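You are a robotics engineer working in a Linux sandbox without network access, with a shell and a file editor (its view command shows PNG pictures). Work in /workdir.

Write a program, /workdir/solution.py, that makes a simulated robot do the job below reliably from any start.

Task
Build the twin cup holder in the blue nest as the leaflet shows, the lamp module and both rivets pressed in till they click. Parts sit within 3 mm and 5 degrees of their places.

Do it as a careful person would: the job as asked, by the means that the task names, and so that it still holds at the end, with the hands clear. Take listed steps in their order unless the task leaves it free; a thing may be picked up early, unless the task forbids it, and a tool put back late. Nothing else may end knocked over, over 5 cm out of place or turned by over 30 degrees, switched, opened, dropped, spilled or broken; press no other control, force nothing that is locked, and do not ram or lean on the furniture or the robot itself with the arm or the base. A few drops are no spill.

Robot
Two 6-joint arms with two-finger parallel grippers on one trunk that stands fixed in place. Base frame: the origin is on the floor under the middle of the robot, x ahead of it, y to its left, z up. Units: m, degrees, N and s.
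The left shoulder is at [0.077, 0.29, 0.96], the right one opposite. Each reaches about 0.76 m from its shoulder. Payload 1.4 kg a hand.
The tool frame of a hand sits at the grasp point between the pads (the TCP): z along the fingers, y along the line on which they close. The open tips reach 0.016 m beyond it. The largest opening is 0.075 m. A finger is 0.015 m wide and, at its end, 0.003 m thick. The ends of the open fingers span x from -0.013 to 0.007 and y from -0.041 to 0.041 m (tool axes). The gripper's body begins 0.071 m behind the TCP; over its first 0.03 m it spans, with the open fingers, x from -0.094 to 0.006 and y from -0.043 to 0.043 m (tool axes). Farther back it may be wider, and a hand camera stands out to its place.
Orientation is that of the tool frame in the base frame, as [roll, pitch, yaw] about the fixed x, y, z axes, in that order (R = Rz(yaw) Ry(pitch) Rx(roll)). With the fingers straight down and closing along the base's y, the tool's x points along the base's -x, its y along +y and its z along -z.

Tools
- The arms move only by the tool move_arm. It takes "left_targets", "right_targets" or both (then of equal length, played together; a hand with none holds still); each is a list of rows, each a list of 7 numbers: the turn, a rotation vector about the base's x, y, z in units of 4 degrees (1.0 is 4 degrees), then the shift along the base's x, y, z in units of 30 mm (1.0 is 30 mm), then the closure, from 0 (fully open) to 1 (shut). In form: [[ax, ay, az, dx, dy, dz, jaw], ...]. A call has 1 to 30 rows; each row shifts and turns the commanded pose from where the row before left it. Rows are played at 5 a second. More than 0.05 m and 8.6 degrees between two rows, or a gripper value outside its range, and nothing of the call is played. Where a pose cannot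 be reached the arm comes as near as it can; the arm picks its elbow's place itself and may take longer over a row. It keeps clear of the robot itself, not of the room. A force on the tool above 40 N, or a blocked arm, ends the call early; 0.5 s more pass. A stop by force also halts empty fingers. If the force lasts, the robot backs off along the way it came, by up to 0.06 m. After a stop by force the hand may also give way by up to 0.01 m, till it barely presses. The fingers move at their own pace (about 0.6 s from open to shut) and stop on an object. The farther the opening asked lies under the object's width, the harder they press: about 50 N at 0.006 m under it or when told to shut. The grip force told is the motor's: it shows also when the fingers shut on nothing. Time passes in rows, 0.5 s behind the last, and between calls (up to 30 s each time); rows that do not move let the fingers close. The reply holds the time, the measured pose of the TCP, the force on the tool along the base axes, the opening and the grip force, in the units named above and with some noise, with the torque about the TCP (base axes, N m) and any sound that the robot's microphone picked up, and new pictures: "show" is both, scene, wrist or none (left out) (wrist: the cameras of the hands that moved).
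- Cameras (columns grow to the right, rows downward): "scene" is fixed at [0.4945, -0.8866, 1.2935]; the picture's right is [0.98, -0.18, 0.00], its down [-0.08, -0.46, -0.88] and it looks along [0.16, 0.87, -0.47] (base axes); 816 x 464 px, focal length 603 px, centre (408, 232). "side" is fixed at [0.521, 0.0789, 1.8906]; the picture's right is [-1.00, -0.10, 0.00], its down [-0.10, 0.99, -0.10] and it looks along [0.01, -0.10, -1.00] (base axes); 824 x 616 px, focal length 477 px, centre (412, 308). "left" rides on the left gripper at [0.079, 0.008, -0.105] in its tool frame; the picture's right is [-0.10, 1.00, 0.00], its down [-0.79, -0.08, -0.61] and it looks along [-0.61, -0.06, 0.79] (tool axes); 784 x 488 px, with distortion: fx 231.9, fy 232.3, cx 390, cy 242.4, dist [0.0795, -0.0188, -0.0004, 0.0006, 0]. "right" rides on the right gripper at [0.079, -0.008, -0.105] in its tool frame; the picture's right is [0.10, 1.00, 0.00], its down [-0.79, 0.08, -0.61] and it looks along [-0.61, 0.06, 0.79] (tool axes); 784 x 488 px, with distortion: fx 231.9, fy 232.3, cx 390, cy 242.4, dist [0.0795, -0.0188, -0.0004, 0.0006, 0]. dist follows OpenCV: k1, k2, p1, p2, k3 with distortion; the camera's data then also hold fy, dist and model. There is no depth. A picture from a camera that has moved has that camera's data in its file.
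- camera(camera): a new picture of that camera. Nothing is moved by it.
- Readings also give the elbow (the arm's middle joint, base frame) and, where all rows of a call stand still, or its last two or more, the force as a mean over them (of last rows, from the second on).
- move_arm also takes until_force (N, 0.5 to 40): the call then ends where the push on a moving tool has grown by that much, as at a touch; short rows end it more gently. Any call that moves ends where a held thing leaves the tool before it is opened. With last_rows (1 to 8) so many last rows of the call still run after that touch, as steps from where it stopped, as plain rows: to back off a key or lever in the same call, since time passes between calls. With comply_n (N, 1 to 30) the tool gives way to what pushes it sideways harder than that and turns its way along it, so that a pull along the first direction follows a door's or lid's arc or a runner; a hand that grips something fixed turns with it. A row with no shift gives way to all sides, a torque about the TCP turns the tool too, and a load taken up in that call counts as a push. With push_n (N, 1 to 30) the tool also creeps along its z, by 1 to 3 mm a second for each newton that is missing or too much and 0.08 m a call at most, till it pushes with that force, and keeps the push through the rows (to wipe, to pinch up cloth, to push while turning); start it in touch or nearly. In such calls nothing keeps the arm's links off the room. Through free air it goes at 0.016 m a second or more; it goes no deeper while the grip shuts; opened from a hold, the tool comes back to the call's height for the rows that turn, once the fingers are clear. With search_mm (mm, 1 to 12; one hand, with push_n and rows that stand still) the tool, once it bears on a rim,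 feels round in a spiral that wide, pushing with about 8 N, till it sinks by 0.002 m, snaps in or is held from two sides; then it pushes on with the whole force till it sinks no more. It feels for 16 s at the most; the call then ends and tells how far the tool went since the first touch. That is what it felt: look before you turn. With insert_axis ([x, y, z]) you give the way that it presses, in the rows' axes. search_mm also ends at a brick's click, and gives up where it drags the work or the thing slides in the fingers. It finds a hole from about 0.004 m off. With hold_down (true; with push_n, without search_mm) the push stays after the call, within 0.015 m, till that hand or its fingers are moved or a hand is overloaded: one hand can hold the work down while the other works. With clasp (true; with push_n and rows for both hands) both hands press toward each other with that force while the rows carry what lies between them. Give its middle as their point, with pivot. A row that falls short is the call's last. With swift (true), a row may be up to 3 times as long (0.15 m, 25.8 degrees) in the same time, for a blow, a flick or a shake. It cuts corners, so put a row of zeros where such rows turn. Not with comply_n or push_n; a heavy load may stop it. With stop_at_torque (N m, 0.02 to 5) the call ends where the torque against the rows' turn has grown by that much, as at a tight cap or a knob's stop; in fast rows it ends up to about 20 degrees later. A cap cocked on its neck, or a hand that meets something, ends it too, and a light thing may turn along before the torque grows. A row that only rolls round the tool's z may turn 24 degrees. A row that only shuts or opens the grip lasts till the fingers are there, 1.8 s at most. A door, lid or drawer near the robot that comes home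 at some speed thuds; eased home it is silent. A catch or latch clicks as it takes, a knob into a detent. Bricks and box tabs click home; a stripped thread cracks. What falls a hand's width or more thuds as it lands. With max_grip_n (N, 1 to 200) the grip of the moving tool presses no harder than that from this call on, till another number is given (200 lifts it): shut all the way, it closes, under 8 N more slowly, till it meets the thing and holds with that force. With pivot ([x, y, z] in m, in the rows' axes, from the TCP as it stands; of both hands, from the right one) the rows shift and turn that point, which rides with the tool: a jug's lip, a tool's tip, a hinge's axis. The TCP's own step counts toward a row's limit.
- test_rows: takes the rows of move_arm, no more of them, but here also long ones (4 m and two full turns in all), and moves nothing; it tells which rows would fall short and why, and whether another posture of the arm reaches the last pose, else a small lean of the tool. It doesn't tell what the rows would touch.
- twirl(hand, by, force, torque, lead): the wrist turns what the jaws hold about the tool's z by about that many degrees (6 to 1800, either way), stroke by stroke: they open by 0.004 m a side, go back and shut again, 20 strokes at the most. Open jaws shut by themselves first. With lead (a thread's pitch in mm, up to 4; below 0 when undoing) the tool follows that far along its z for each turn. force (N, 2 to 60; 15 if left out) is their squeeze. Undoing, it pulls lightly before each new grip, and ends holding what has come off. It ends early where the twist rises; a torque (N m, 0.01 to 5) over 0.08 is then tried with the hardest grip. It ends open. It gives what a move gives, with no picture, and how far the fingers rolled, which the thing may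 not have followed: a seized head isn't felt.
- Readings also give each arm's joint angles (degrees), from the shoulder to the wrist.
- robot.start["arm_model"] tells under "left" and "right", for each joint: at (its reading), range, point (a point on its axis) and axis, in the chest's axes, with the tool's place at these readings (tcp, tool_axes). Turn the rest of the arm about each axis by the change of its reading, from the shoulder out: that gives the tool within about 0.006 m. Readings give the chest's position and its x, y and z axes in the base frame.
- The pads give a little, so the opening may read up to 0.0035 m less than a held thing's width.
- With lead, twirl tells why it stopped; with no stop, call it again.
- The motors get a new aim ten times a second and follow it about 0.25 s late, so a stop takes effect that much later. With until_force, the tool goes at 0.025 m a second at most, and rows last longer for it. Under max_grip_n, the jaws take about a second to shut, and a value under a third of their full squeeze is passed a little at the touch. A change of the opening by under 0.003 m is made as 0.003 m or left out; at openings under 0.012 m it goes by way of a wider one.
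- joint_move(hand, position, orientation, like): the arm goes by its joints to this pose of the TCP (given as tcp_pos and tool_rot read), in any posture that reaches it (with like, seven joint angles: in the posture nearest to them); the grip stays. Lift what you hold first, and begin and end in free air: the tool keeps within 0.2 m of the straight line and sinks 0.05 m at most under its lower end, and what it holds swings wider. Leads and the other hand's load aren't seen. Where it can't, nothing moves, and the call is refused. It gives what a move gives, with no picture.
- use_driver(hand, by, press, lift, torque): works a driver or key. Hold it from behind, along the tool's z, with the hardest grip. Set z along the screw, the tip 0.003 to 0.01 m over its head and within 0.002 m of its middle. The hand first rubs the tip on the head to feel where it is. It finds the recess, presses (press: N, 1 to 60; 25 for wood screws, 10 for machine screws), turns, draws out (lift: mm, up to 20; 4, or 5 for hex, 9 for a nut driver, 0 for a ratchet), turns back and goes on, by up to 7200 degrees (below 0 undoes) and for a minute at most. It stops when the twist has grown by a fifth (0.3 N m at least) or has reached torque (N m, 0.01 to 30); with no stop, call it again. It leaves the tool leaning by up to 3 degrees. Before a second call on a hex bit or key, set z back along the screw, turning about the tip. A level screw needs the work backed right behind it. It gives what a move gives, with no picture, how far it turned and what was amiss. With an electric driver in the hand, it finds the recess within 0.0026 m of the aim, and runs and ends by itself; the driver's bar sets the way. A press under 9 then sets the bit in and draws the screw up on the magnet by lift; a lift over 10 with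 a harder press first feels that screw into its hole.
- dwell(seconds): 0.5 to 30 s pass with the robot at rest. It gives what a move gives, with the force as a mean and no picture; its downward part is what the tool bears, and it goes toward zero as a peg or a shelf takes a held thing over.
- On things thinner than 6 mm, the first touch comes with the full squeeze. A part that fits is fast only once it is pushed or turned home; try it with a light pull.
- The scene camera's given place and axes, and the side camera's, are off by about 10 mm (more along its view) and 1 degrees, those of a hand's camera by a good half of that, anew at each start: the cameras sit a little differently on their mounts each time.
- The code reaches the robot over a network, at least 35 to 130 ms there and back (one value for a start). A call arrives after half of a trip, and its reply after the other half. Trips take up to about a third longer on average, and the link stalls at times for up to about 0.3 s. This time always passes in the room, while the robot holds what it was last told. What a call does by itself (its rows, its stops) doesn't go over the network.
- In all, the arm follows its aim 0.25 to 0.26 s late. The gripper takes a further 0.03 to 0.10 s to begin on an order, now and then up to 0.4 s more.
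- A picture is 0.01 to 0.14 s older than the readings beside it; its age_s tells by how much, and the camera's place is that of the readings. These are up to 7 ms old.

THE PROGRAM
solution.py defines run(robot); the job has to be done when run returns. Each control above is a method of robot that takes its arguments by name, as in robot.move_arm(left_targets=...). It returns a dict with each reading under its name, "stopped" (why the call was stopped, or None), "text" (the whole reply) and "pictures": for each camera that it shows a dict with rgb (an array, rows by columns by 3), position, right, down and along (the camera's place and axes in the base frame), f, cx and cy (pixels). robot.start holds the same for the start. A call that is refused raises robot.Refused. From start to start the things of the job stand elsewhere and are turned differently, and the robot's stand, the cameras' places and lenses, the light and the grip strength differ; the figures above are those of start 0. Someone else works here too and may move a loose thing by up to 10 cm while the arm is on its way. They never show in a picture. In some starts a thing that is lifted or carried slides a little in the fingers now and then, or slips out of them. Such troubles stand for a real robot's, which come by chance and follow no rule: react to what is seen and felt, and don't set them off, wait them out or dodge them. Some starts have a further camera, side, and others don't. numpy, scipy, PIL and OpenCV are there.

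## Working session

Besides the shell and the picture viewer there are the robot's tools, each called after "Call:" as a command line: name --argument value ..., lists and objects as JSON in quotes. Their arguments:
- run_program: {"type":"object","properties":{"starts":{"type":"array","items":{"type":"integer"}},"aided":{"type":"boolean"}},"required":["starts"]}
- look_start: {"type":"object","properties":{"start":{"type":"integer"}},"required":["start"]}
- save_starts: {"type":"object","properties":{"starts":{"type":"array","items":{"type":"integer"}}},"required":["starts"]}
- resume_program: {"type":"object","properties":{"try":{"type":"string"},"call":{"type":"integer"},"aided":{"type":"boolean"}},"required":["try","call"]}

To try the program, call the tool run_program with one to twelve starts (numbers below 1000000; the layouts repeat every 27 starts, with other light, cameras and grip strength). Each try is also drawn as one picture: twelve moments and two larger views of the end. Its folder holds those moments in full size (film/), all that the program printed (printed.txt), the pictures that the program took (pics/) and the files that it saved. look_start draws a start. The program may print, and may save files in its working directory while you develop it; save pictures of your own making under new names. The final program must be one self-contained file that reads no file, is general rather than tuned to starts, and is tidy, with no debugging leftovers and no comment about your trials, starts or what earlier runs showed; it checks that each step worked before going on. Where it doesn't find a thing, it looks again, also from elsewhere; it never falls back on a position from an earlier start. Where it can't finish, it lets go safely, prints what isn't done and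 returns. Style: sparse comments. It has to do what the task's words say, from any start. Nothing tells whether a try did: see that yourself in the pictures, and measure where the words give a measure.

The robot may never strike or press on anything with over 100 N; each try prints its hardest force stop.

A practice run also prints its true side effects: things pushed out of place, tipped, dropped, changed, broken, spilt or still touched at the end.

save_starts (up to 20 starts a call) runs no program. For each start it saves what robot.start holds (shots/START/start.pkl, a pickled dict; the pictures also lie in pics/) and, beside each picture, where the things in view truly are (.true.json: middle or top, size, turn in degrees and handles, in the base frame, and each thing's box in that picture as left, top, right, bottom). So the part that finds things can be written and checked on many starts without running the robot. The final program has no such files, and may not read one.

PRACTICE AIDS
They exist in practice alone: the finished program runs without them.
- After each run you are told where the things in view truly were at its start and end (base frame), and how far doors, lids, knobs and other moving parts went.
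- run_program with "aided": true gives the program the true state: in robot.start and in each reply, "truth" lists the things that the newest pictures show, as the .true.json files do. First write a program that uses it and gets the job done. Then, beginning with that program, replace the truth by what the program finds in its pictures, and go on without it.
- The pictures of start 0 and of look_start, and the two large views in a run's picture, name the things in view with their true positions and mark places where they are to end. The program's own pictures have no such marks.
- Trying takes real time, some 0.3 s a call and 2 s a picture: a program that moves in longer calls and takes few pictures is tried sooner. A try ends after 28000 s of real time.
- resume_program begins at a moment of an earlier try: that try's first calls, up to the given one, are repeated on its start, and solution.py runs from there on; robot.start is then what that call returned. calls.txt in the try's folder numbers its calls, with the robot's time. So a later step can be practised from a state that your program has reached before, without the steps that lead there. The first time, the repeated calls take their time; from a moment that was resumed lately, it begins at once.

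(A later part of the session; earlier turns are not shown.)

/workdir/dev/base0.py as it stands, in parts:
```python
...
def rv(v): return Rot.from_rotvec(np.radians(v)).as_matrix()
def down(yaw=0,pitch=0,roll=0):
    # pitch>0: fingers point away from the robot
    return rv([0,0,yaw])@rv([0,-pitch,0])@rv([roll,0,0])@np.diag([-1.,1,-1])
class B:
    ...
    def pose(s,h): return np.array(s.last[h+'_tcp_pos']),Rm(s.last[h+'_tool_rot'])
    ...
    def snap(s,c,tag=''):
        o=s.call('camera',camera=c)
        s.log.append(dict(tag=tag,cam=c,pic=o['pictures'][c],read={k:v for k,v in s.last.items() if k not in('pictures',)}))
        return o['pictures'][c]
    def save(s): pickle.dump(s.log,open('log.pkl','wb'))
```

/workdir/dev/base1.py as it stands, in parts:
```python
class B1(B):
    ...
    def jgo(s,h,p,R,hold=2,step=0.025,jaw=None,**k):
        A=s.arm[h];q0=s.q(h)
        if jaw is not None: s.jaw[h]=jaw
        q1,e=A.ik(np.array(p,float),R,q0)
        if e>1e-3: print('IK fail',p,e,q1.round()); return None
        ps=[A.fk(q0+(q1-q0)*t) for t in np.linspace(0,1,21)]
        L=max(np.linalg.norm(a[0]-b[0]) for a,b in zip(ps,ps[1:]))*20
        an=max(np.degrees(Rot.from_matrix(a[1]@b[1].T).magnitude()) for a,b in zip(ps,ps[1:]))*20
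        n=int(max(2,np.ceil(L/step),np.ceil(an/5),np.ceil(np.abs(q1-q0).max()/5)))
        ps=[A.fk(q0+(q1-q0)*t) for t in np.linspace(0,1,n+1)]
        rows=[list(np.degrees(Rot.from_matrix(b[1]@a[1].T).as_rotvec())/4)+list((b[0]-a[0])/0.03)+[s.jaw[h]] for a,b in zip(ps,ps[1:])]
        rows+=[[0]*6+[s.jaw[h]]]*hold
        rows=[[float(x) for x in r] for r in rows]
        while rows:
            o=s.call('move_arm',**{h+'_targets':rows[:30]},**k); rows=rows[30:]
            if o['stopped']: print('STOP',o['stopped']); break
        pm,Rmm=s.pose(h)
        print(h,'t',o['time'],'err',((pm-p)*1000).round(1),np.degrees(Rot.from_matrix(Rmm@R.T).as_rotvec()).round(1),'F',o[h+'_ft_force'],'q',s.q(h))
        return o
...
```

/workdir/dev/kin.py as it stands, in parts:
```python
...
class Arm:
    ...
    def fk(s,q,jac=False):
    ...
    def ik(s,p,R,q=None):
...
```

Call:
run_program --starts '[11]' --aided true

```text
start 11: the program ran to its end; ended at 49 s after 42 calls; force stops 0; side effects: none; picture: runs/004_start11/film.png
truly, at the start (base frame, m): assembly nest middle [0.534, -0.016, 0.749], turned -99.0 degrees; holder housing middle [0.576, 0.273, 0.798], turned -98.0 degrees; trim plate middle [0.597, -0.303, 0.773], turned -89.0 degrees; well mat middle [0.456, 0.379, 0.774], turned -98.0 degrees; light ring middle [0.44, 0.269, 0.773], turned -98.0 degrees; centring finger middle [0.365, 0.395, 0.774], turned -98.0 degrees; centring finger middle [0.358, 0.341, 0.774], turned -98.0 degrees; centring finger middle [0.35, 0.286, 0.774], turned -98.0 degrees; well mat middle [0.461, -0.219, 0.774], turned -89.0 degrees; light ring middle [0.463, -0.33, 0.773], turned -89.0 degrees; centring finger middle [0.369, -0.218, 0.774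], turned -89.0 degrees; centring finger middle [0.37, -0.273, 0.774], turned -89.0 degrees; centring finger middle [0.371, -0.328, 0.774], turned -89.0 degrees; push rivet middle [0.428, 0.184, 0.758], turned -98.0 degrees; push rivet middle [0.465, -0.416, 0.758], turned -89.0 degrees; lamp module middle [0.379, -0.393, 0.761], turned -89.0 degrees
truly, at the end (base frame, m): assembly nest middle [0.534, -0.016, 0.749], turned -99.0 degrees; holder housing middle [0.576, 0.273, 0.798], turned -98.0 degrees; trim plate middle [0.597, -0.303, 0.773], turned -89.0 degrees; well mat middle [0.456, 0.379, 0.774], turned -98.0 degrees; light ring middle [0.44, 0.269, 0.773], turned -98.0 degrees; centring finger middle [0.365, 0.395, 0.774], turned -98.0 degrees; centring finger middle [0.358, 0.341, 0.774], turned -98.0 degrees; centring finger middle [0.35, 0.286, 0.774], turned -98.0 degrees; well mat middle [0.461, -0.219, 0.774], turned -89.0 degrees; light ring middle [0.463, -0.33, 0.773], turned -89.0 degrees; centring finger middle [0.369, -0.218, 0.774], turned -89.0 degrees; centring finger middle [0.37, -0.273, 0.774], turned -89.0 degrees; centring finger middle [0.371, -0.328, 0.774], turned -89.0 degrees; push rivet middle [0.428, 0.184, 0.758], turned -98.0 degrees; push rivet middle [0.465, -0.416, 0.758], turned -89.0 degrees; lamp module middle [0.379, -0.393, 0.761], turned -89.0 degrees
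right t 3.2 err [-1.4  0.9 -2.8] [0.3 0.9 0.1] F [2.9, -0.2, 2.4] q [  9.7  -6.7 106.8  31.2  97.1   6.6]
right t 7.2 err [-1.4 -1.4  2.2] [ 0.1 -0.1 -0.5] F [-6.7, -1.1, -1.0] q [  8.3  45.2  67.5 -12.8  90.4   0.2]
right t 9.0 err [4.1 0.2 8.3] [ 0.5 -1.8 -0.2] F [-8.5, -1.6, -1.8] q [ 14.8  50.8  57.8 -10.4  90.1   0. ]
right t 10.8 err [  1.9   1.8 -18.5] [-1.   1.7  0.2] F [6.1, 3.0, -0.3] q [22.  50.8 60.4 -9.3 90.  -0.3]
right t 12.6 err [-2.7 -2.1 -7.5] [-0.5  0.8 -0.1] F [2.8, 2.1, -0.8] q [28.9 50.  60.2 -9.2 90.1 -0.1]
right t 14.2 err [ 1.5 -3.4 13.5] [ 0.6 -0.9 -0.2] F [5.9, 3.1, 0.0] q [ 29.4  50.   71.1 -17.3  89.8   0.1]
right t 16.0 err [-1.6  4.8 -1.3] [-0.1  0.2  0.4] F [3.1, 1.1, -0.2] q [ 22.9  50.1  73.5 -18.4  89.9   0. ]
right t 17.9 err [-2.7  0.1  2. ] [-0.1 -0.2  0.1] F [-1.9, 0.2, 0.1] q [ 15.3  50.1  73.1 -18.3  90.   -0.2]
right t 19.7 err [ 3.  -0.2 -8.5] [-0.2  0.7 -0. ] F [6.4, 1.9, -0.3] q [  8.5  48.5  77.6 -20.5  90.   -0.1]
right t 21.5 err [ 0.6 -0.3  5.3] [ 0.3 -0.7  0. ] F [4.1, 0.6, -1.7] q [  9.1  46.2  88.2 -20.1  90.    0.2]
right t 23.3 err [-0.5 -0.9 12.9] [ 0.6 -1.3 -0. ] F [-5.9, -2.6, 0.1] q [ 16.1  48.6  82.4 -17.4  89.9   0.2]
right t 25.1 err [ 0.  -0.2  2. ] [ 0.  -0.1 -0.1] F [-4.0, -2.5, 1.9] q [ 23.9  49.5  82.3 -16.8  90.1   0. ]
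right t 26.9 err [-0.9 -2.3 -0.3] [ 0.   0.  -0.2] F [-6.1, -2.8, 0.9] q [ 31.3  51.2  79.5 -15.7  90.1   0.1]
right t 32.4 err [ 5.8  3.1 -4.7] [-0.5  0.4  0.2] F [3.0, 0.7, 1.3] q [ -8.8  -5.8 106.9  29.7  83.5  -6.2]
left t 35.6 err [ 2.8 -3.1 -1.7] [-0.4  0.5 -0.4] F [3.7, -1.3, 0.5] q [  9.9  -6.1 106.3  30.7  97.    6.6]
left t 39.5 err [-6.5  9.3  4.5] [0.1 0.1 1.4] F [-7.5, 1.8, -0.8] q [ 11.2  45.2  66.7 -11.9  91.    0.1]
left t 41.4 err [ 4.1 -2.7  4.5] [-0.6 -1.1 -0.4] F [-5.7, 2.0, -0.9] q [ 18.3  50.   59.4 -10.7  89.6   0.1]
left t 43.2 err [ 1.7 -1.1 -0.2] [ 0.1 -0.4 -0.4] F [-1.5, 0.0, 0.2] q [ 25.3  49.7  60.2 -10.2  89.5  -0.3]
left t 45.0 err [0.5 1.6 2. ] [ 0.4  0.4 -0.2] F [-0.2, 1.0, 1.8] q [ 25.9  50.1  72.4 -17.   89.7  -0.3]
left t 46.8 err [ -3.3 -10.   -2.4] [-0.1  0.2 -0.7] F [0.4, -0.4, 1.4] q [ 19.8  50.3  73.3 -18.4  90.2   0.2]
left t 48.6 err [ -0.6   4.6 -20.1] [0.3 1.7 0.6] F [7.0, -1.6, -1.4] q [ 11.7  50.3  76.3 -19.9  90.3   0.1]
```

```bash
cd /workdir; cat > tools/mont.py <<'E'
import pickle, cv2, numpy as np, sys
def load(run): return pickle.load(open(f'/workdir/runs/{run}/log.pkl','rb'))
def mont(ims,cols,w=None):
    if w: ims=[cv2.resize(i,(w,int(w*ims[0].shape[0]/ims[0].shape[1])),interpolation=cv2.INTER_AREA if w<i.shape[1] else cv2.INTER_CUBIC) for i in ims]
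    ims=list(ims)
    while len(ims)%cols: ims.append(np.zeros_like(ims[0]))
    return np.vstack([np.hstack(ims[i:i+cols]) for i in range(0,len(ims),cols)])
if __name__=='__main__':
    L=load(sys.argv[1]); idx=eval(sys.argv[2]) if len(sys.argv)>2 else range(len(L))
    cols=int(sys.argv[3]) if len(sys.argv)>3 else 3
    w=int(sys.argv[4]) if len(sys.argv)>4 else 600
    g=float(sys.argv[5]) if len(sys.argv)>5 else 1
    ims=[]
    for i in idx:
        im=np.ascontiguousarray(L[i]['pic']['rgb'][:,:,::-1])
        im=(255*(im/255.)**g).astype(np.uint8)
        cv2.putText(im,f"{i} {L[i]['tag']}",(5,im.shape[0]-10),0,0.7,(0,255,255),2); ims.append(im)
    cv2.imwrite('/workdir/v/m.png',mont(ims,cols,w))
E
python3 tools/mont.py 004_start11 "[0,2,5,7,9,11,13,15,17]" 3 600
```

```text
(no output)
```

View /workdir/v/m.png

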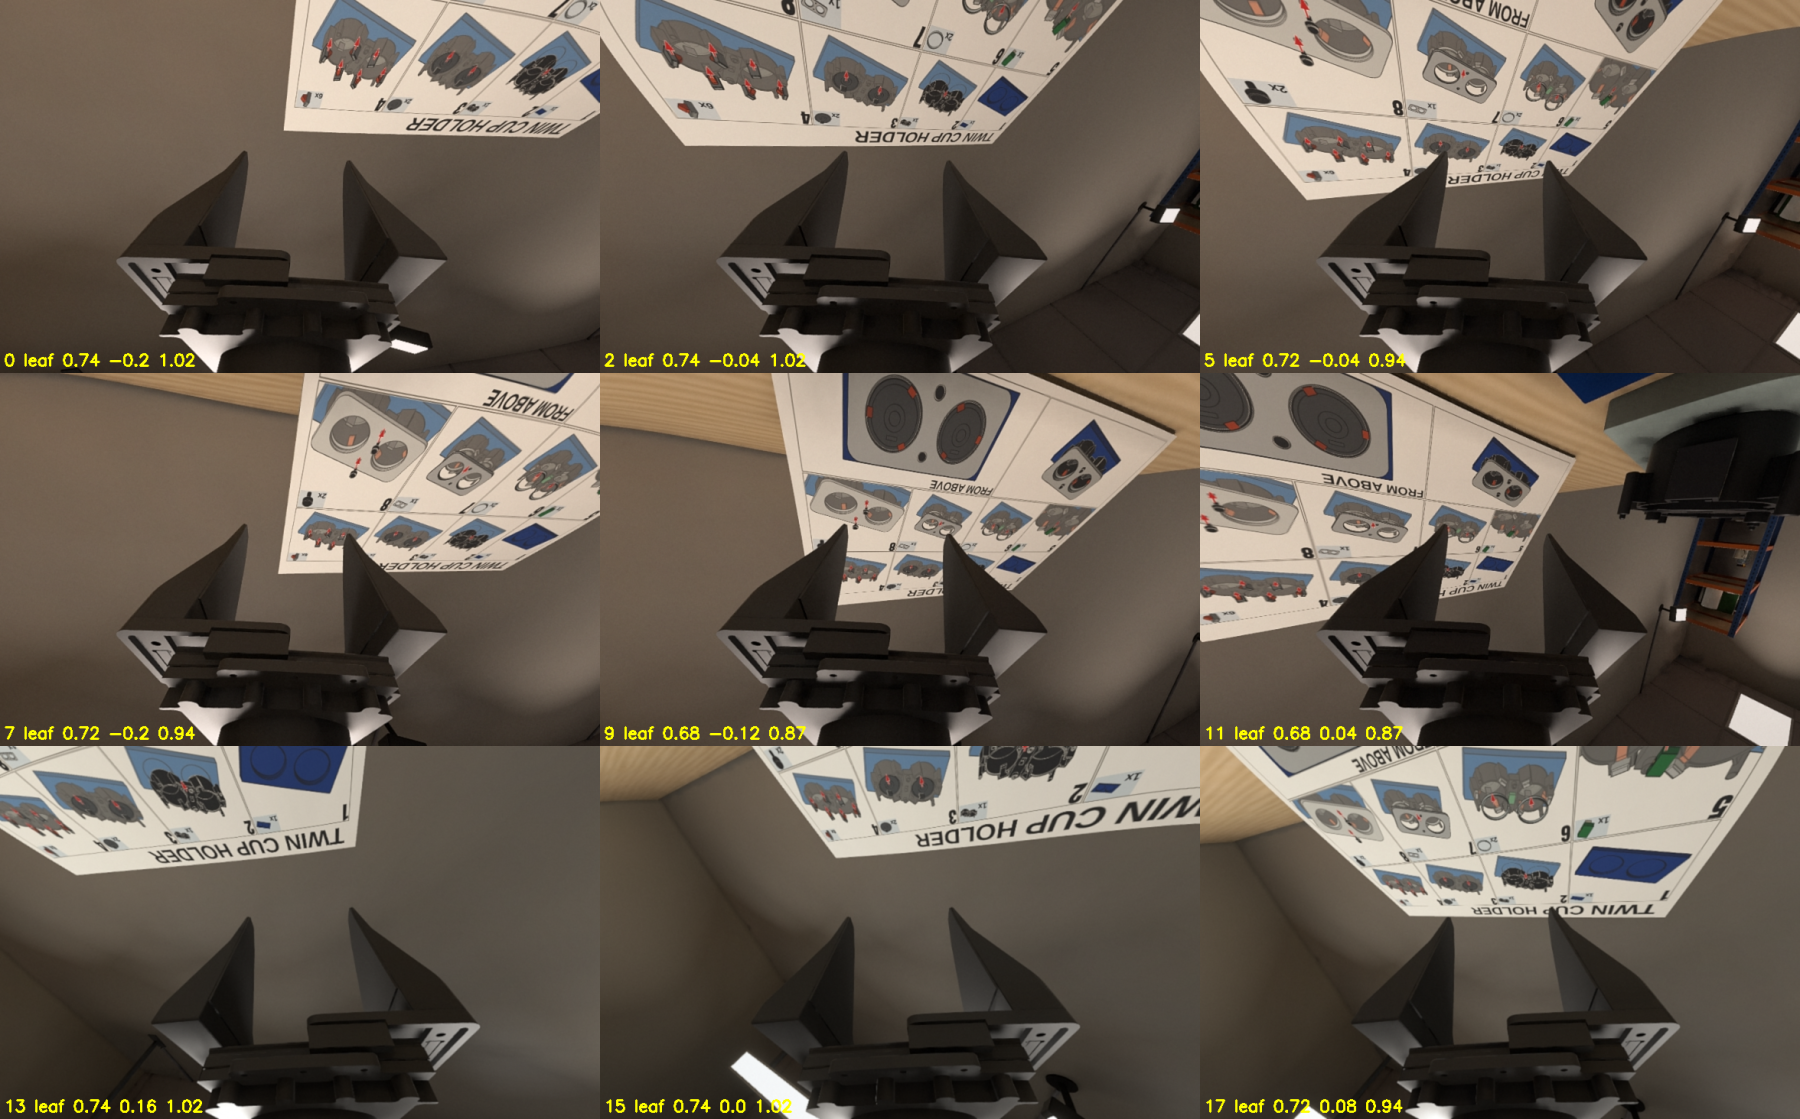

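```bash
cd /workdir; cat > tools/leaf.py <<'E'
import sys; sys.path.insert(0,'tools')
from mont import *
L=load('004_start11')
def proj(p,X):
    d=X-p['position']; x=d@p['right'];y=d@p['down'];z=d@p['along']
    z=np.where(z<1e-3,np.nan,z)
    x/=z;y/=z
    if 'dist' in p:
        k1,k2,p1,p2,k3=p['dist'];r2=x*x+y*y;s=1+k1*r2+k2*r2*r2
        x,y=np.where(r2<4.5,x*s+2*p1*x*y+p2*(r2+2*x*x),np.nan),y*s+p1*(r2+2*y*y)+2*p2*x*y
    return np.nan_to_num(np.stack([p['f']*x+p['cx'],p.get('fy',p['f'])*y+p['cy']],-1),nan=-100).astype(np.float32)
S=3000
u,v=np.meshgrid(np.arange(1500)/S,np.arange(1150)/S)
t=np.radians(35)
O=np.array([0.69,0.17,0.74]);up=np.array([np.sin(t),0,np.cos(t)])
X=O+u[...,None]*np.array([0,-1,0])+(0.34-v)[...,None]*up
ims=[]
for i,l in enumerate(L):
    m=proj(l['pic'],X)
    ims.append(cv2.remap(l['pic']['rgb'][:,:,::-1],m[...,0],m[...,1],cv2.INTER_CUBIC))
cv2.imwrite('v/m.png',mont([ims[i] for i in (1,5,6,9,10,14,16,17,18)],3,620))
pickle.dump(ims,open('/tmp/leaf.pkl','wb'))
E
python3 tools/leaf.py
```

```text
(no output)
```

View /workdir/v/m.png

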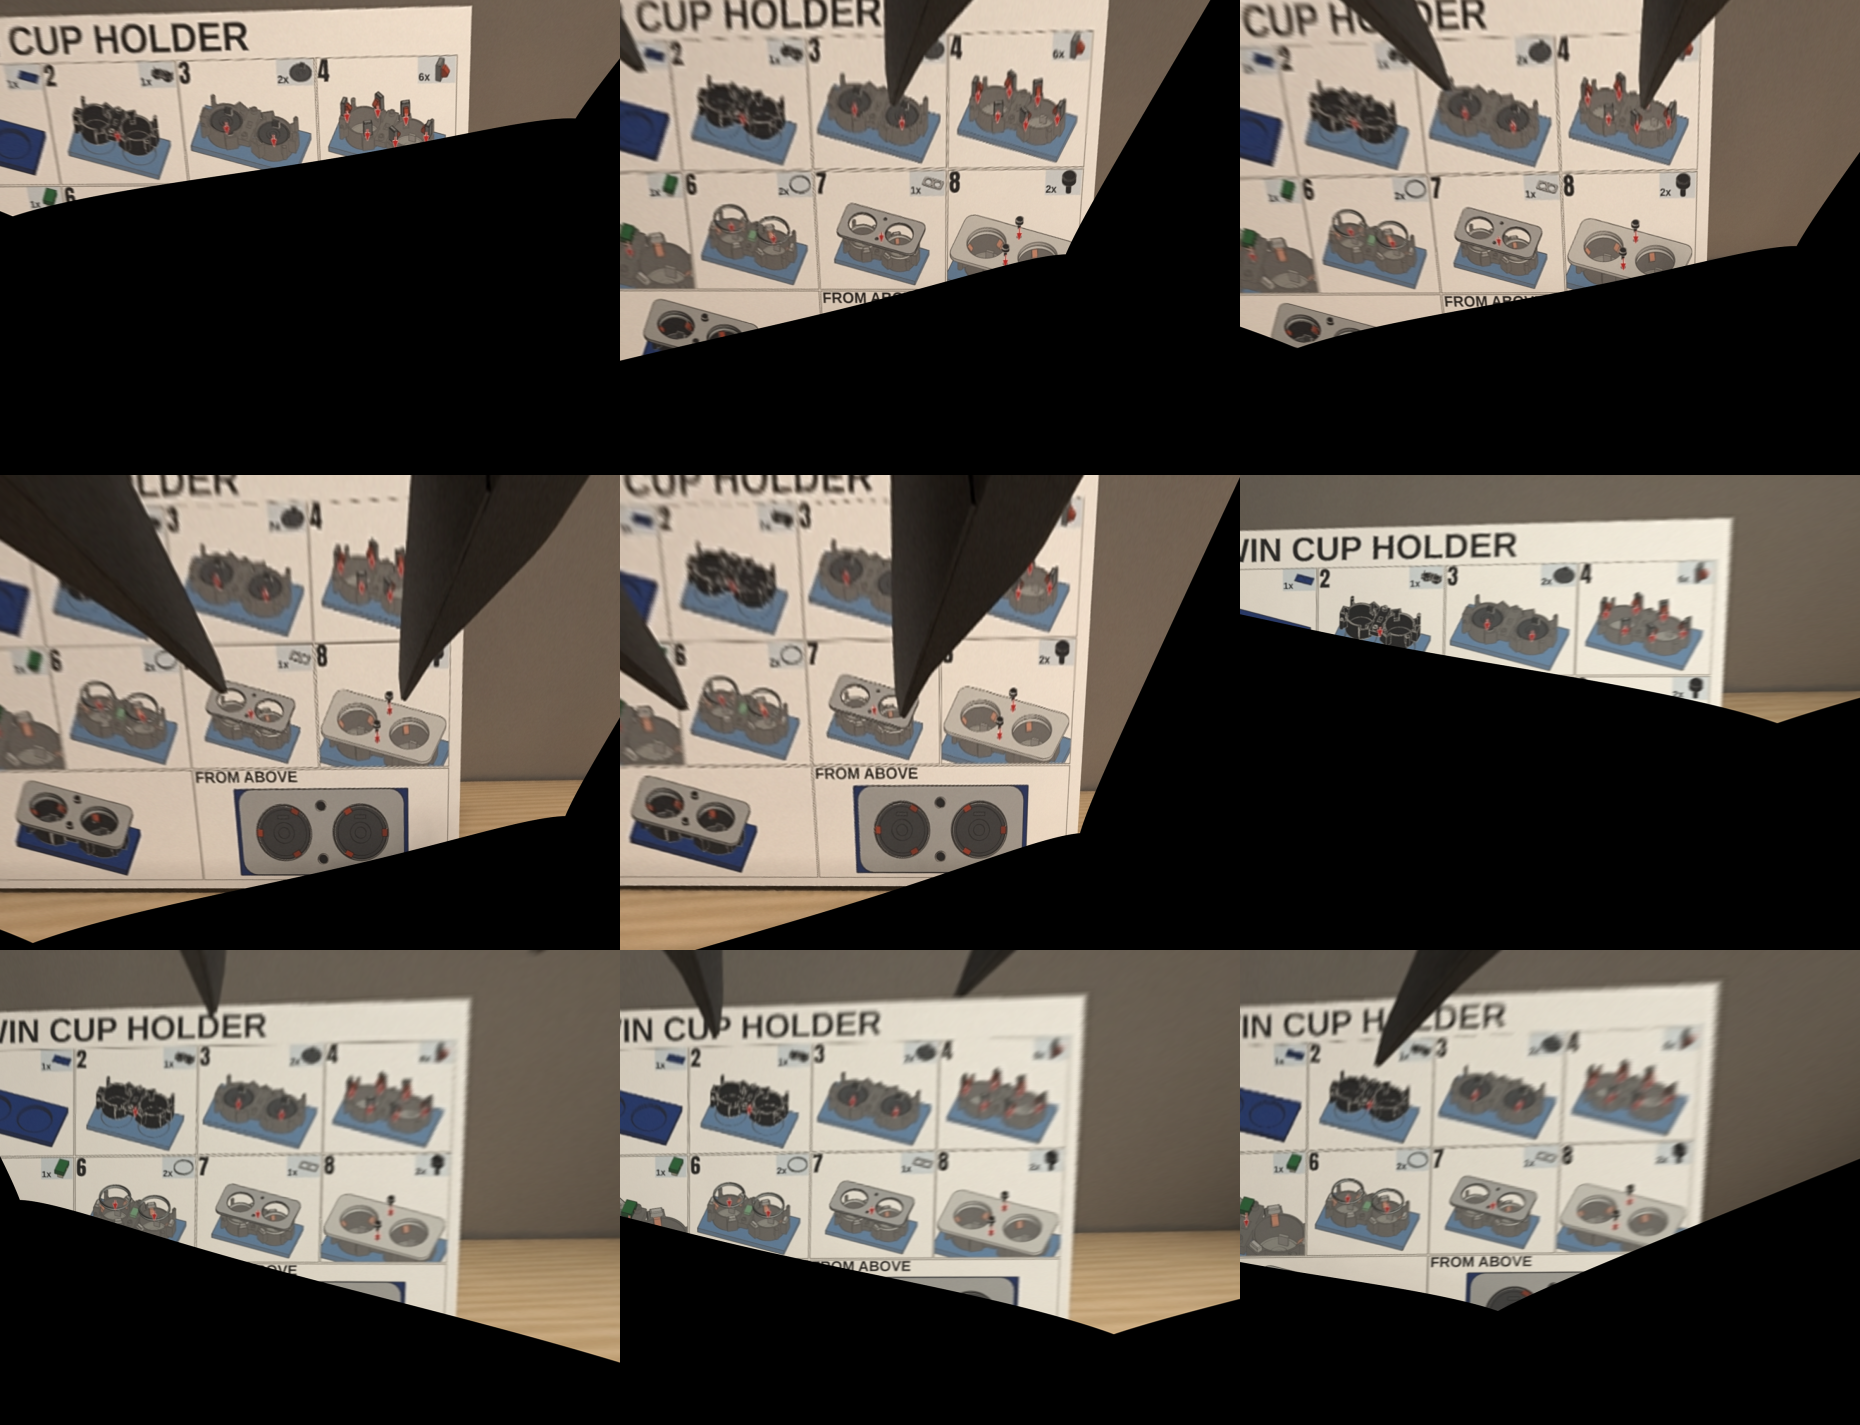

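```bash
cd /workdir; python3 - <<'E'
import sys; sys.path.insert(0,'tools')
from mont import *
exec(open('tools/leaf.py').read().split('S=3000')[0].split("L=load")[1].split('\n',1)[1])
L=load('004_start11')
def rect(i,u0,v0,w,h,S=6000):
    u,v=np.meshgrid(u0+np.arange(int(w*S))/S,v0+np.arange(int(h*S))/S)
    t=np.radians(35);O=np.array([0.69,0.17,0.74]);up=np.array([np.sin(t),0,np.cos(t)])
    X=O+u[...,None]*np.array([0,-1,0])+(0.34-v)[...,None]*up
    m=proj(L[i]['pic'],X)
    return cv2.remap(L[i]['pic']['rgb'][:,:,::-1],m[...,0],m[...,1],cv2.INTER_LANCZOS4)
a=[rect(2,0.15,0.04,0.15,0.11),rect(2,0.25,0.04,0.15,0.11),rect(16,-0.08,0.15,0.15,0.11),rect(17,0.04,0.15,0.15,0.11),rect(10,0.18,0.23,0.15,0.11),rect(5,0.25,0.13,0.15,0.11)]
cv2.imwrite('v/m.png',mont(a,2))
E
```

```text
(no output)
```

View /workdir/v/m.png

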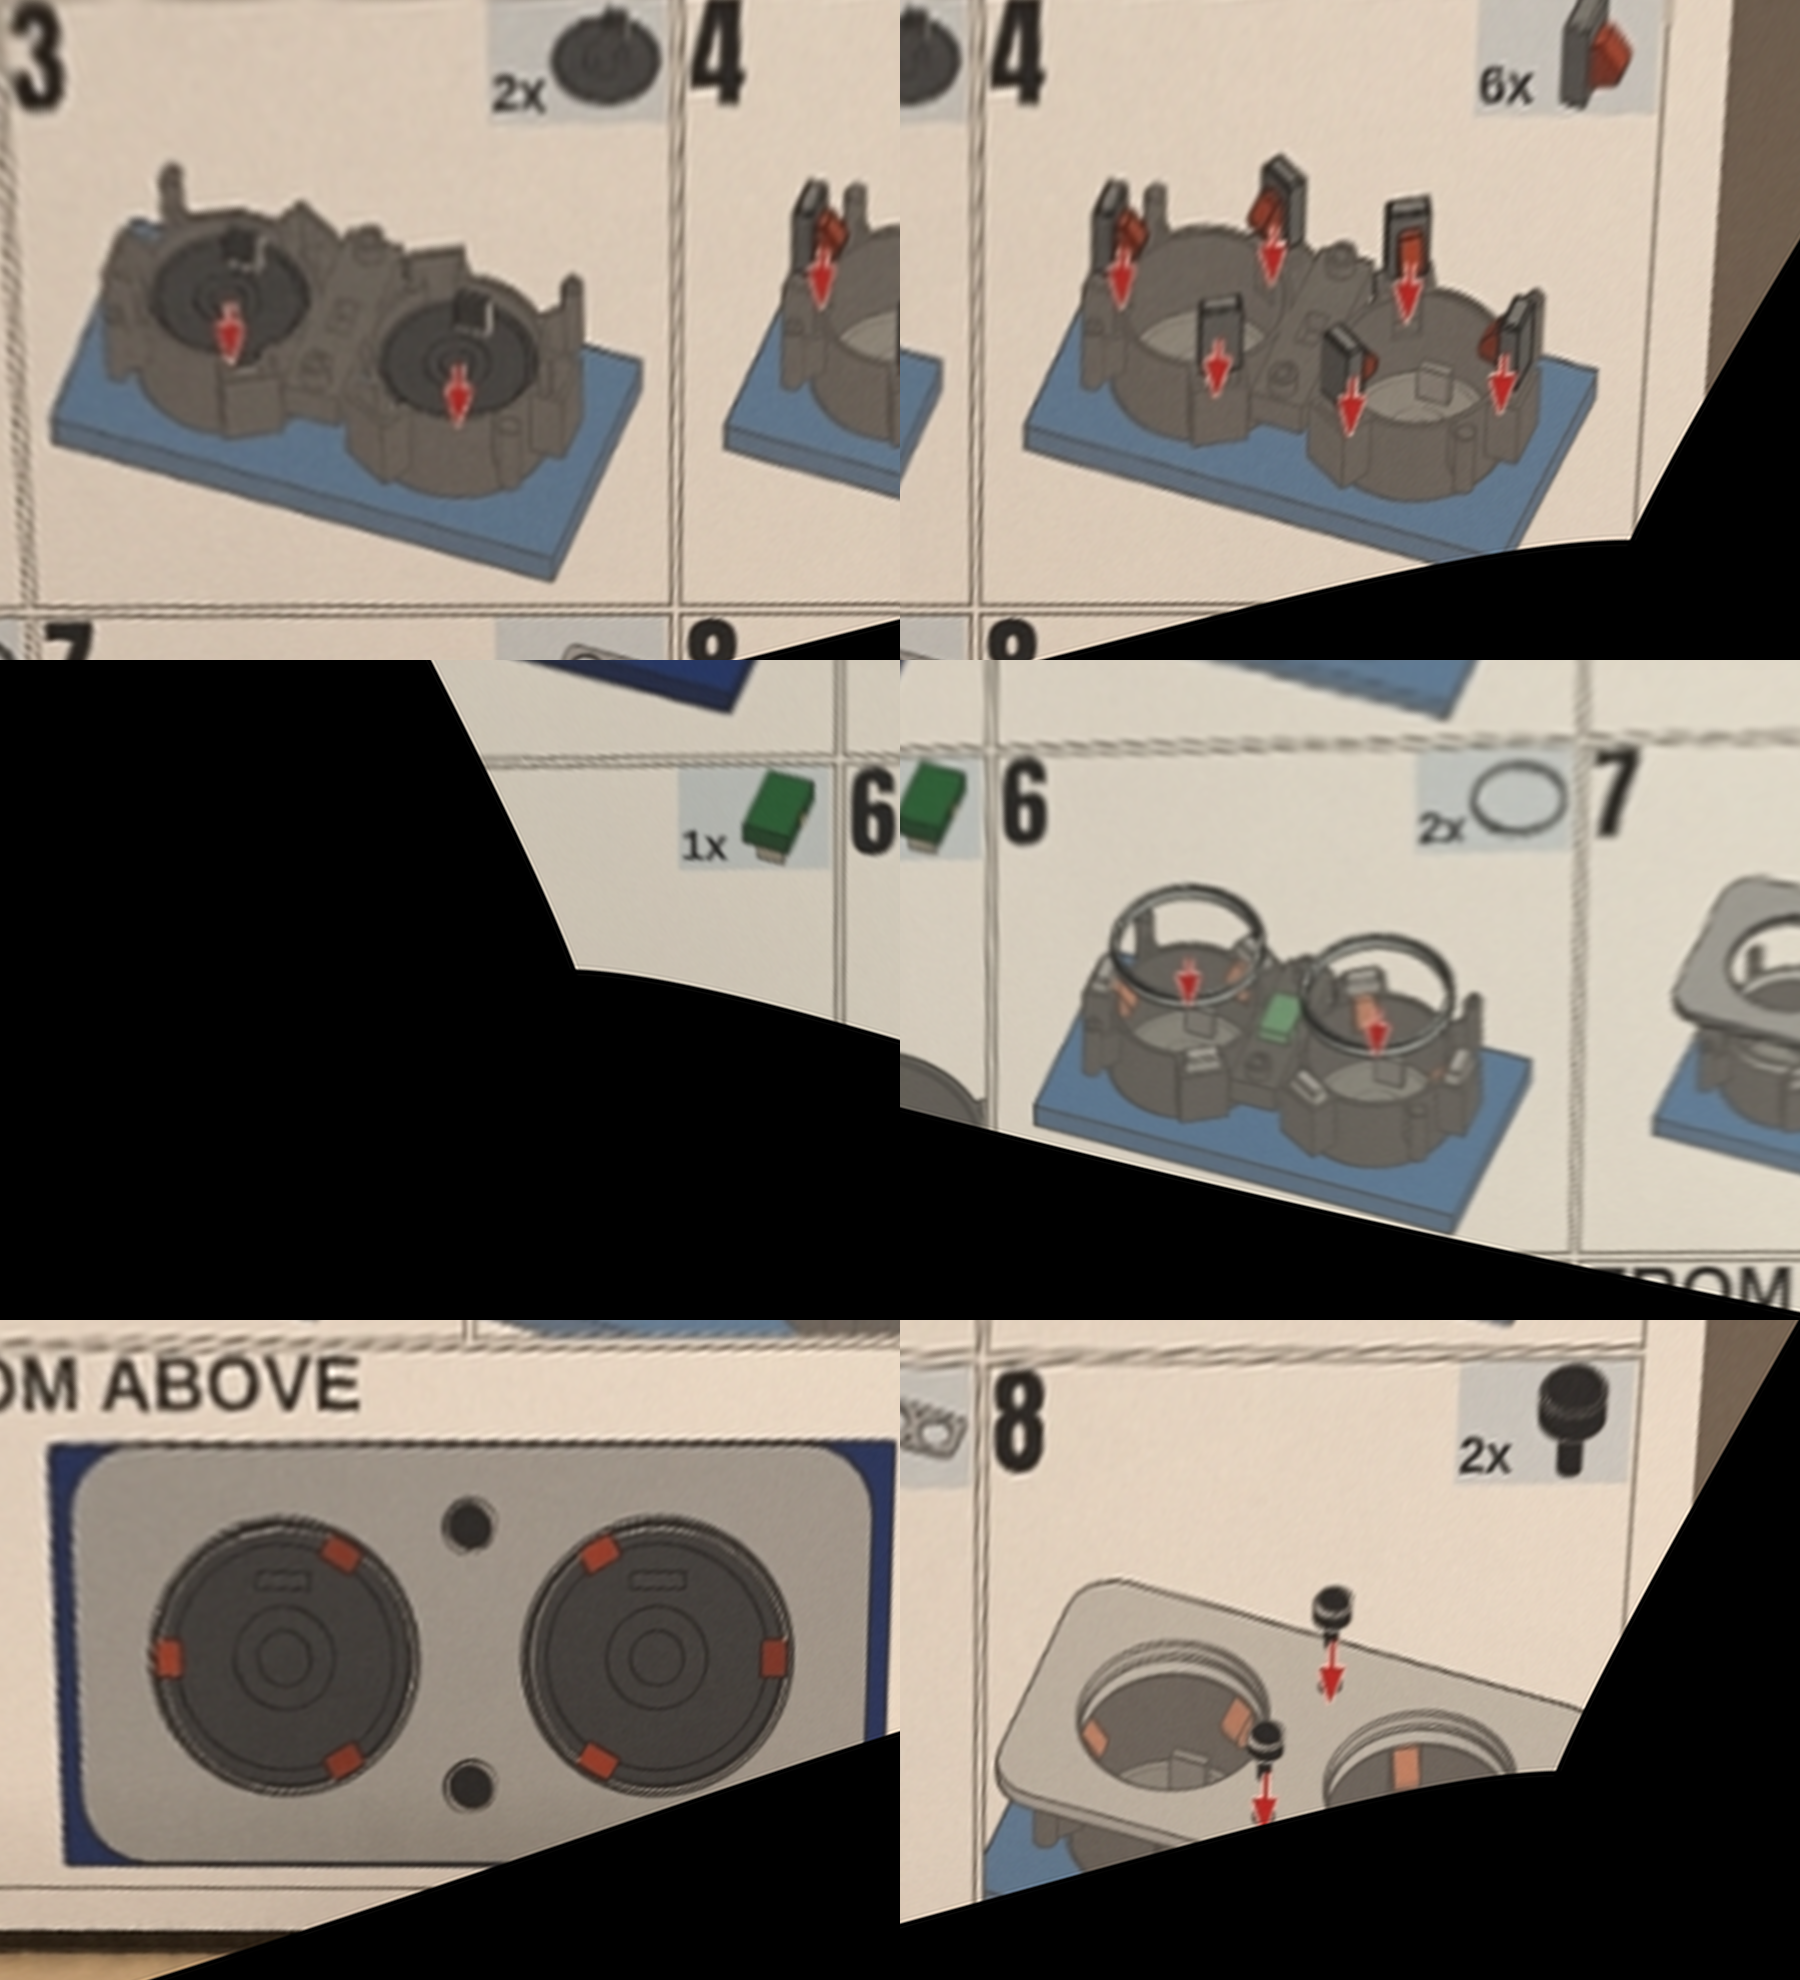

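```bash
cd /workdir; cat > tools/views.py <<'E'
import sys; sys.path.insert(0,'/workdir/dev')
from kin import *; from base0 import *
import json
d=pickle.load(open('/workdir/shots/11/start.pkl','rb'))
rng=np.random.default_rng(0)
GP=np.array([[x,y,z] for y in(-0.045,0.045) for x,z in((0.007,0.016),(-0.013,0.016),(0.007,-0.03))]+[[x,y,z] for y in(-0.075,0.075) for x in(-0.094,0.006) for z in(-0.07,-0.1)]+[[0.079+a,b,-0.105+c] for a,c in((0.022,0),(0,0.022),(0,0)) for b in(-0.025,0.025)])
def sample(h,T,zfun,dist,N=40000):
    A=Arm(d['arm_model'][h]);s=1 if h=='left' else -1
    c=np.array([0.079,0.008*s,-0.105]);al=np.array([-0.61,-0.06*s,0.79]);dn=np.array([-0.79,-0.08*s,-0.61]);ri=np.cross(dn,al)
    out=[]
    for i in range(N):
        R=rv([0,0,rng.uniform(-90,90)])@rv([0,-rng.uniform(0,65),0])@rv([0,0,rng.uniform(-140,140)])@np.diag([-1.,1,-1])
        ray=al+ri*rng.uniform(-.6,.6)+dn*rng.uniform(-.75,-0.35);ray/=np.linalg.norm(ray)
        w=R@ray;C=T-w*rng.uniform(*dist);p=C-R@c
        G=p+GP@R.T
        if (G[:,2]<zfun(G)).any(): continue
        W=p+R@np.array([-0.044,0,-0.2])
        if np.linalg.norm(W-np.array([0.06,0.3*s,0.96]))>0.56: continue
        out.append((w,p,R))
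    return A,out
def pick(h,T,zfun,dist,dirs):
    A,out=sample(h,np.array(T),zfun,dist,8000);W=np.array([o[0] for o in out]);res=[]
    for a,e in dirs:
        w=np.array([np.cos(np.radians(a))*np.cos(np.radians(e)),np.sin(np.radians(a))*np.cos(np.radians(e)),-np.sin(np.radians(e))])
        for i in np.argsort(-W@w)[:300]:
            q,er=A.ik(out[i][1],out[i][2],np.array([0,40,80,20,90,0.]))
            if er<1e-4 and q[2]>55 and (np.abs(q-A.rng.mean(1))<np.diff(A.rng)[:,0]/2-10).all():
                print(h,T,a,e,'off',np.degrees(np.arccos(W[i]@w)).round(),q.round());res.append(q.round(1).tolist());break
    return res
def zf(G):
    z=np.full(len(G),0.815)
    z[(G[:,0]>0.49)&(G[:,1]>0.13)]=0.855
    z[G[:,0]<0.30]=0.75
    z[G[:,0]>0.66]=1.0
    return z
V={}
V['left']=[]
for nm,T,dist,dirs in [('houC',[0.576,0.273,0.81],(0.13,0.17),[(0,25),(0,55),(0,88),(70,50),(-70,50)]),
  ('houL',[0.584,0.328,0.81],(0.1,0.14),[(0,45),(0,88),(-90,50),(90,60)]),
  ('houR',[0.568,0.218,0.81],(0.1,0.14),[(0,45),(0,88),(-90,60),(90,50)]),
  ('nest',[0.534,-0.016,0.758],(0.15,0.2),[(-30,45),(-30,70)])]:
    V['left']+=[(nm,q) for q in pick('left',T,zf,dist,dirs)]
V['right']=[]
for nm,T,dist,dirs in [('fing',[0.37,-0.273,0.78],(0.08,0.12),[(0,10),(0,50),(0,88),(70,40),(130,50)]),
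  ('lamp',[0.379,-0.393,0.765],(0.08,0.12),[(0,10),(0,88),(90,25)]),
  ('ring',[0.463,-0.33,0.775],(0.09,0.13),[(0,30),(0,88),(90,40),(-90,50)]),
  ('mat',[0.461,-0.219,0.77],(0.09,0.13),[(0,30),(0,88),(-90,40)]),
  ('riv',[0.465,-0.416,0.77],(0.08,0.12),[(60,15)]),
  ('plate',[0.597,-0.303,0.775],(0.13,0.17),[(0,20),(0,80),(90,40)])]:
    V['right']+=[(nm,q) for q in pick('right',T,zf,dist,dirs)]
json.dump(V,open('/workdir/dev/views.json','w'))
E
time python3 tools/views.py
```

```text
left [0.576, 0.273, 0.81] 0 25 off 1.0 [  9.  22. 118. -13.  86. -13.]
left [0.576, 0.273, 0.81] 0 55 off 6.0 [-0. 48. 59. 45. 88.  8.]
left [0.576, 0.273, 0.81] 0 88 off 9.0 [ 15.  44.  68.  64.  89. -93.]
left [0.576, 0.273, 0.81] 70 50 off 1.0 [  6.  27. 106.   5. 125.  93.]
left [0.576, 0.273, 0.81] -70 50 off 4.0 [  1.  50.  56.  60.  60. -73.]
left [0.584, 0.328, 0.81] 0 45 off 3.0 [  4.  36.  93.  -3. 112. -17.]
left [0.584, 0.328, 0.81] 0 88 off 43.0 [  0.  47.  63.  50. 128.  61.]
left [0.584, 0.328, 0.81] -90 50 off 34.0 [ -8.  29. 104.  -1.  53. -53.]
left [0.584, 0.328, 0.81] 90 60 off 27.0 [  0.  47.  63.  50. 128.  61.]
left [0.568, 0.218, 0.81] 0 45 off 6.0 [ 10.  40.  79.  24. 105.  21.]
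left [0.568, 0.218, 0.81] 0 88 off 41.0 [ 10.  40.  79.  24. 105.  21.]
left [0.568, 0.218, 0.81] -90 60 off 12.0 [  6.  38.  84.  23.  54. -65.]
left [0.568, 0.218, 0.81] 90 50 off 28.0 [ 22.  42.  81.  36. 150.  93.]
left [0.534, -0.016, 0.758] -30 45 off 1.0 [33. 48. 74. 16. 87.  6.]
left [0.534, -0.016, 0.758] -30 70 off 3.0 [21. 46. 81. 12. 78. 78.]
right [0.37, -0.273, 0.78] 0 10 off 11.0 [  5.   6. 164. -51.  88.   4.]
right [0.37, -0.273, 0.78] 0 50 off 7.0 [  9.   6. 143. -11.  83.  -3.]
right [0.37, -0.273, 0.78] 0 88 off 41.0 [  4.   8. 140. -12. 100.  -3.]
right [0.37, -0.273, 0.78] 70 40 off 6.0 [ -8.  10. 139.  -5.  47. -42.]
right [0.37, -0.273, 0.78] 130 50 off 15.0 [  0.  23. 113.  36.  51. -75.]Traceback (most recent call last):
  File "/workdir/tools/views.py", line 50, in <module>
    V['right']+=[(nm,q) for q in pick('right',T,zf,dist,dirs)]
                                 ~~~~^^^^^^^^^^^^^^^^^^^^^^^^
  File "/workdir/tools/views.py", line 25, in pick
    for i in np.argsort(-W@w)[:300]:
                        ~~^~
ValueError: matmul: Input operand 1 has a mismatch in its core dimension 0, with gufunc signature (n?,k),(k,m?)->(n?,m?) (size 3 is different from 0)

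real	0m3.053s
user	0m3.070s
sys	0m0.084s
```

```bash
cd /workdir; python3 - <<'E'
s=open('tools/views.py').read()
s=s.replace("(0.08,0.12)","(0.08,0.16)").replace("(0.09,0.13)","(0.1,0.17)").replace("(0.1,0.14)","(0.11,0.17)").replace(",8000)",",40000)").replace("ri*rng.uniform(-.6,.6)+dn*rng.uniform(-.75,-0.35)","ri*rng.uniform(-.7,.7)+dn*rng.uniform(-.72,-0.3)")
s=s.replace("np.argsort(-W@w)[:300]","np.argsort(np.degrees(np.arccos(np.clip(W@w,-1,1)))+300*np.array([np.linalg.norm(o[1]+o[2]@[0.079,0,-0.105]-T) for o in out]))[:600]")
s=s.replace("z=np.full(len(G),0.815)","z=np.full(len(G),0.80)\n    z[(G[:,0]<0.40)&(G[:,1]>-0.36)]=0.815")
open('tools/views.py','w').write(s)
E
time python3 tools/views.py
cat > dev/ex3.py <<'E'
def run(robot):
    b=B1(robot)
    for h in('left','right'):
        A=b.arm[h]
        for nm,q in VIEWS[h]:
            p,R=A.fk(np.array(q))
            p0,R0=b.pose(h)
            q0=b.q(h);q=np.array(q)
            up=np.array([0,-14,0,0,0,0])
            if p0[2]<0.93: b.jgo(h,*A.fk(q0+up),hold=0)
            b.jgo(h,*A.fk(q+up),hold=0)
            b.jgo(h,p,R,hold=0)
            b.jgo(h,p,R)
            b.snap(h,nm)
        b.jgo(h,*A.fk(b.q(h)+up),hold=0)
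        b.jgo(h,[0.3,0.45 if h=='left' else -0.45,1.0],down(0,10))
    b.save()
E
(cat dev/base0.py dev/kin.py dev/base1.py; echo "VIEWS=$(cat dev/views.json)"; cat dev/ex3.py) | sed "s/        print(h,'t',o/        if hold: print(h,'t',o/" > solution.py
```

```text
left [0.576, 0.273, 0.81] 0 25 off 1.0 [  8.  30. 108. -12. 119.   5.]
left [0.576, 0.273, 0.81] 0 55 off 3.0 [-5. 39. 82. 15. 69. 29.]
left [0.576, 0.273, 0.81] 0 88 off 10.0 [ 15.  44.  69.  63.  89. -93.]
left [0.576, 0.273, 0.81] 70 50 off 3.0 [  7.  42.  73.  38. 126.  77.]
left [0.576, 0.273, 0.81] -70 50 off 3.0 [  1.  34.  90.  14.  65. -57.]
left [0.584, 0.328, 0.81] 0 45 off 1.0 [ -2.  37.  83.  18. 104.   3.]
left [0.584, 0.328, 0.81] 0 88 off 9.0 [   6.   46.   63.   63.   84. -103.]
left [0.584, 0.328, 0.81] -90 50 off 6.0 [ -13.   37.   89.   24.   32. -101.]
left [0.584, 0.328, 0.81] 90 60 off 6.0 [ -3.  40.  74.  42. 119. 104.]
left [0.568, 0.218, 0.81] 0 45 off 1.0 [ 10.  40.  82.  20. 108.  17.]
left [0.568, 0.218, 0.81] 0 88 off 7.0 [ 21.  50.  59.  69.  92. -92.]
left [0.568, 0.218, 0.81] -90 60 off 3.0 [ 10.  46.  63.  43.  69. -67.]
left [0.568, 0.218, 0.81] 90 50 off 5.0 [ 15.  32.  98.  11. 133. 101.]
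left [0.534, -0.016, 0.758] -30 45 off 4.0 [ 31.  57.  57.  40. 113.  38.]
left [0.534, -0.016, 0.758] -30 70 off 3.0 [ 47.  60.  61.  16. 114. -53.]
right [0.37, -0.273, 0.78] 0 10 off 6.0 [ 19.  15. 160. -52. 128.   6.]
right [0.37, -0.273, 0.78] 0 50 off 8.0 [ 19.  15. 143. -25. 129.  -6.]
right [0.37, -0.273, 0.78] 0 88 off 3.0 [ 1. 40. 88. 52. 89. 16.]
right [0.37, -0.273, 0.78] 70 40 off 7.0 [  2.  13. 138. -10.  65. -35.]
right [0.37, -0.273, 0.78] 130 50 off 6.0 [  6.  16. 121.  29.  58. -86.]
right [0.379, -0.393, 0.765] 0 10 off 8.0 [-23.  12. 165. -59.  98.   6.]
right [0.379, -0.393, 0.765] 0 88 off 6.0 [-20.  44.  81.  54.  90.   6.]
right [0.379, -0.393, 0.765] 90 25 off 3.0 [-31.  35. 103.  46.  33. -91.]
right [0.463, -0.33, 0.775] 0 30 off 3.0 [ -5.  21. 128. -12. 103.  10.]
right [0.463, -0.33, 0.775] 0 88 off 3.0 [-17.  50.  70.  59.  89.  49.]
right [0.463, -0.33, 0.775] 90 40 off 4.0 [ -13.   25.  121.   19.   36. -106.]
right [0.463, -0.33, 0.775] -90 50 off 6.0 [ -2.  31. 105.  33. 130.  87.]
right [0.461, -0.219, 0.77] 0 30 off 1.0 [ 19.  21. 131. -18.  82.  -9.]
right [0.461, -0.219, 0.77] 0 88 off 3.0 [ 21.  58.  56.  66.  90. -34.]
right [0.461, -0.219, 0.77] -90 40 off 1.0 [ 19.  29. 109.  24. 138. 104.]
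right [0.465, -0.416, 0.77] 60 15 off 20.0 [-23.  37. 101.  32.  37. -84.]
right [0.597, -0.303, 0.775] 0 20 off 2.0 [ -1.  37. 109. -23.  91.   4.]
right [0.597, -0.303, 0.775] 0 80 off 1.0 [ 15.  57.  57.  58.  96. -79.]
right [0.597, -0.303, 0.775] 90 40 off 6.0 [ -4.  49.  73.  38.  54. -91.]
real	0m19.913s
user	0m20.026s
sys	0m0.060s
```

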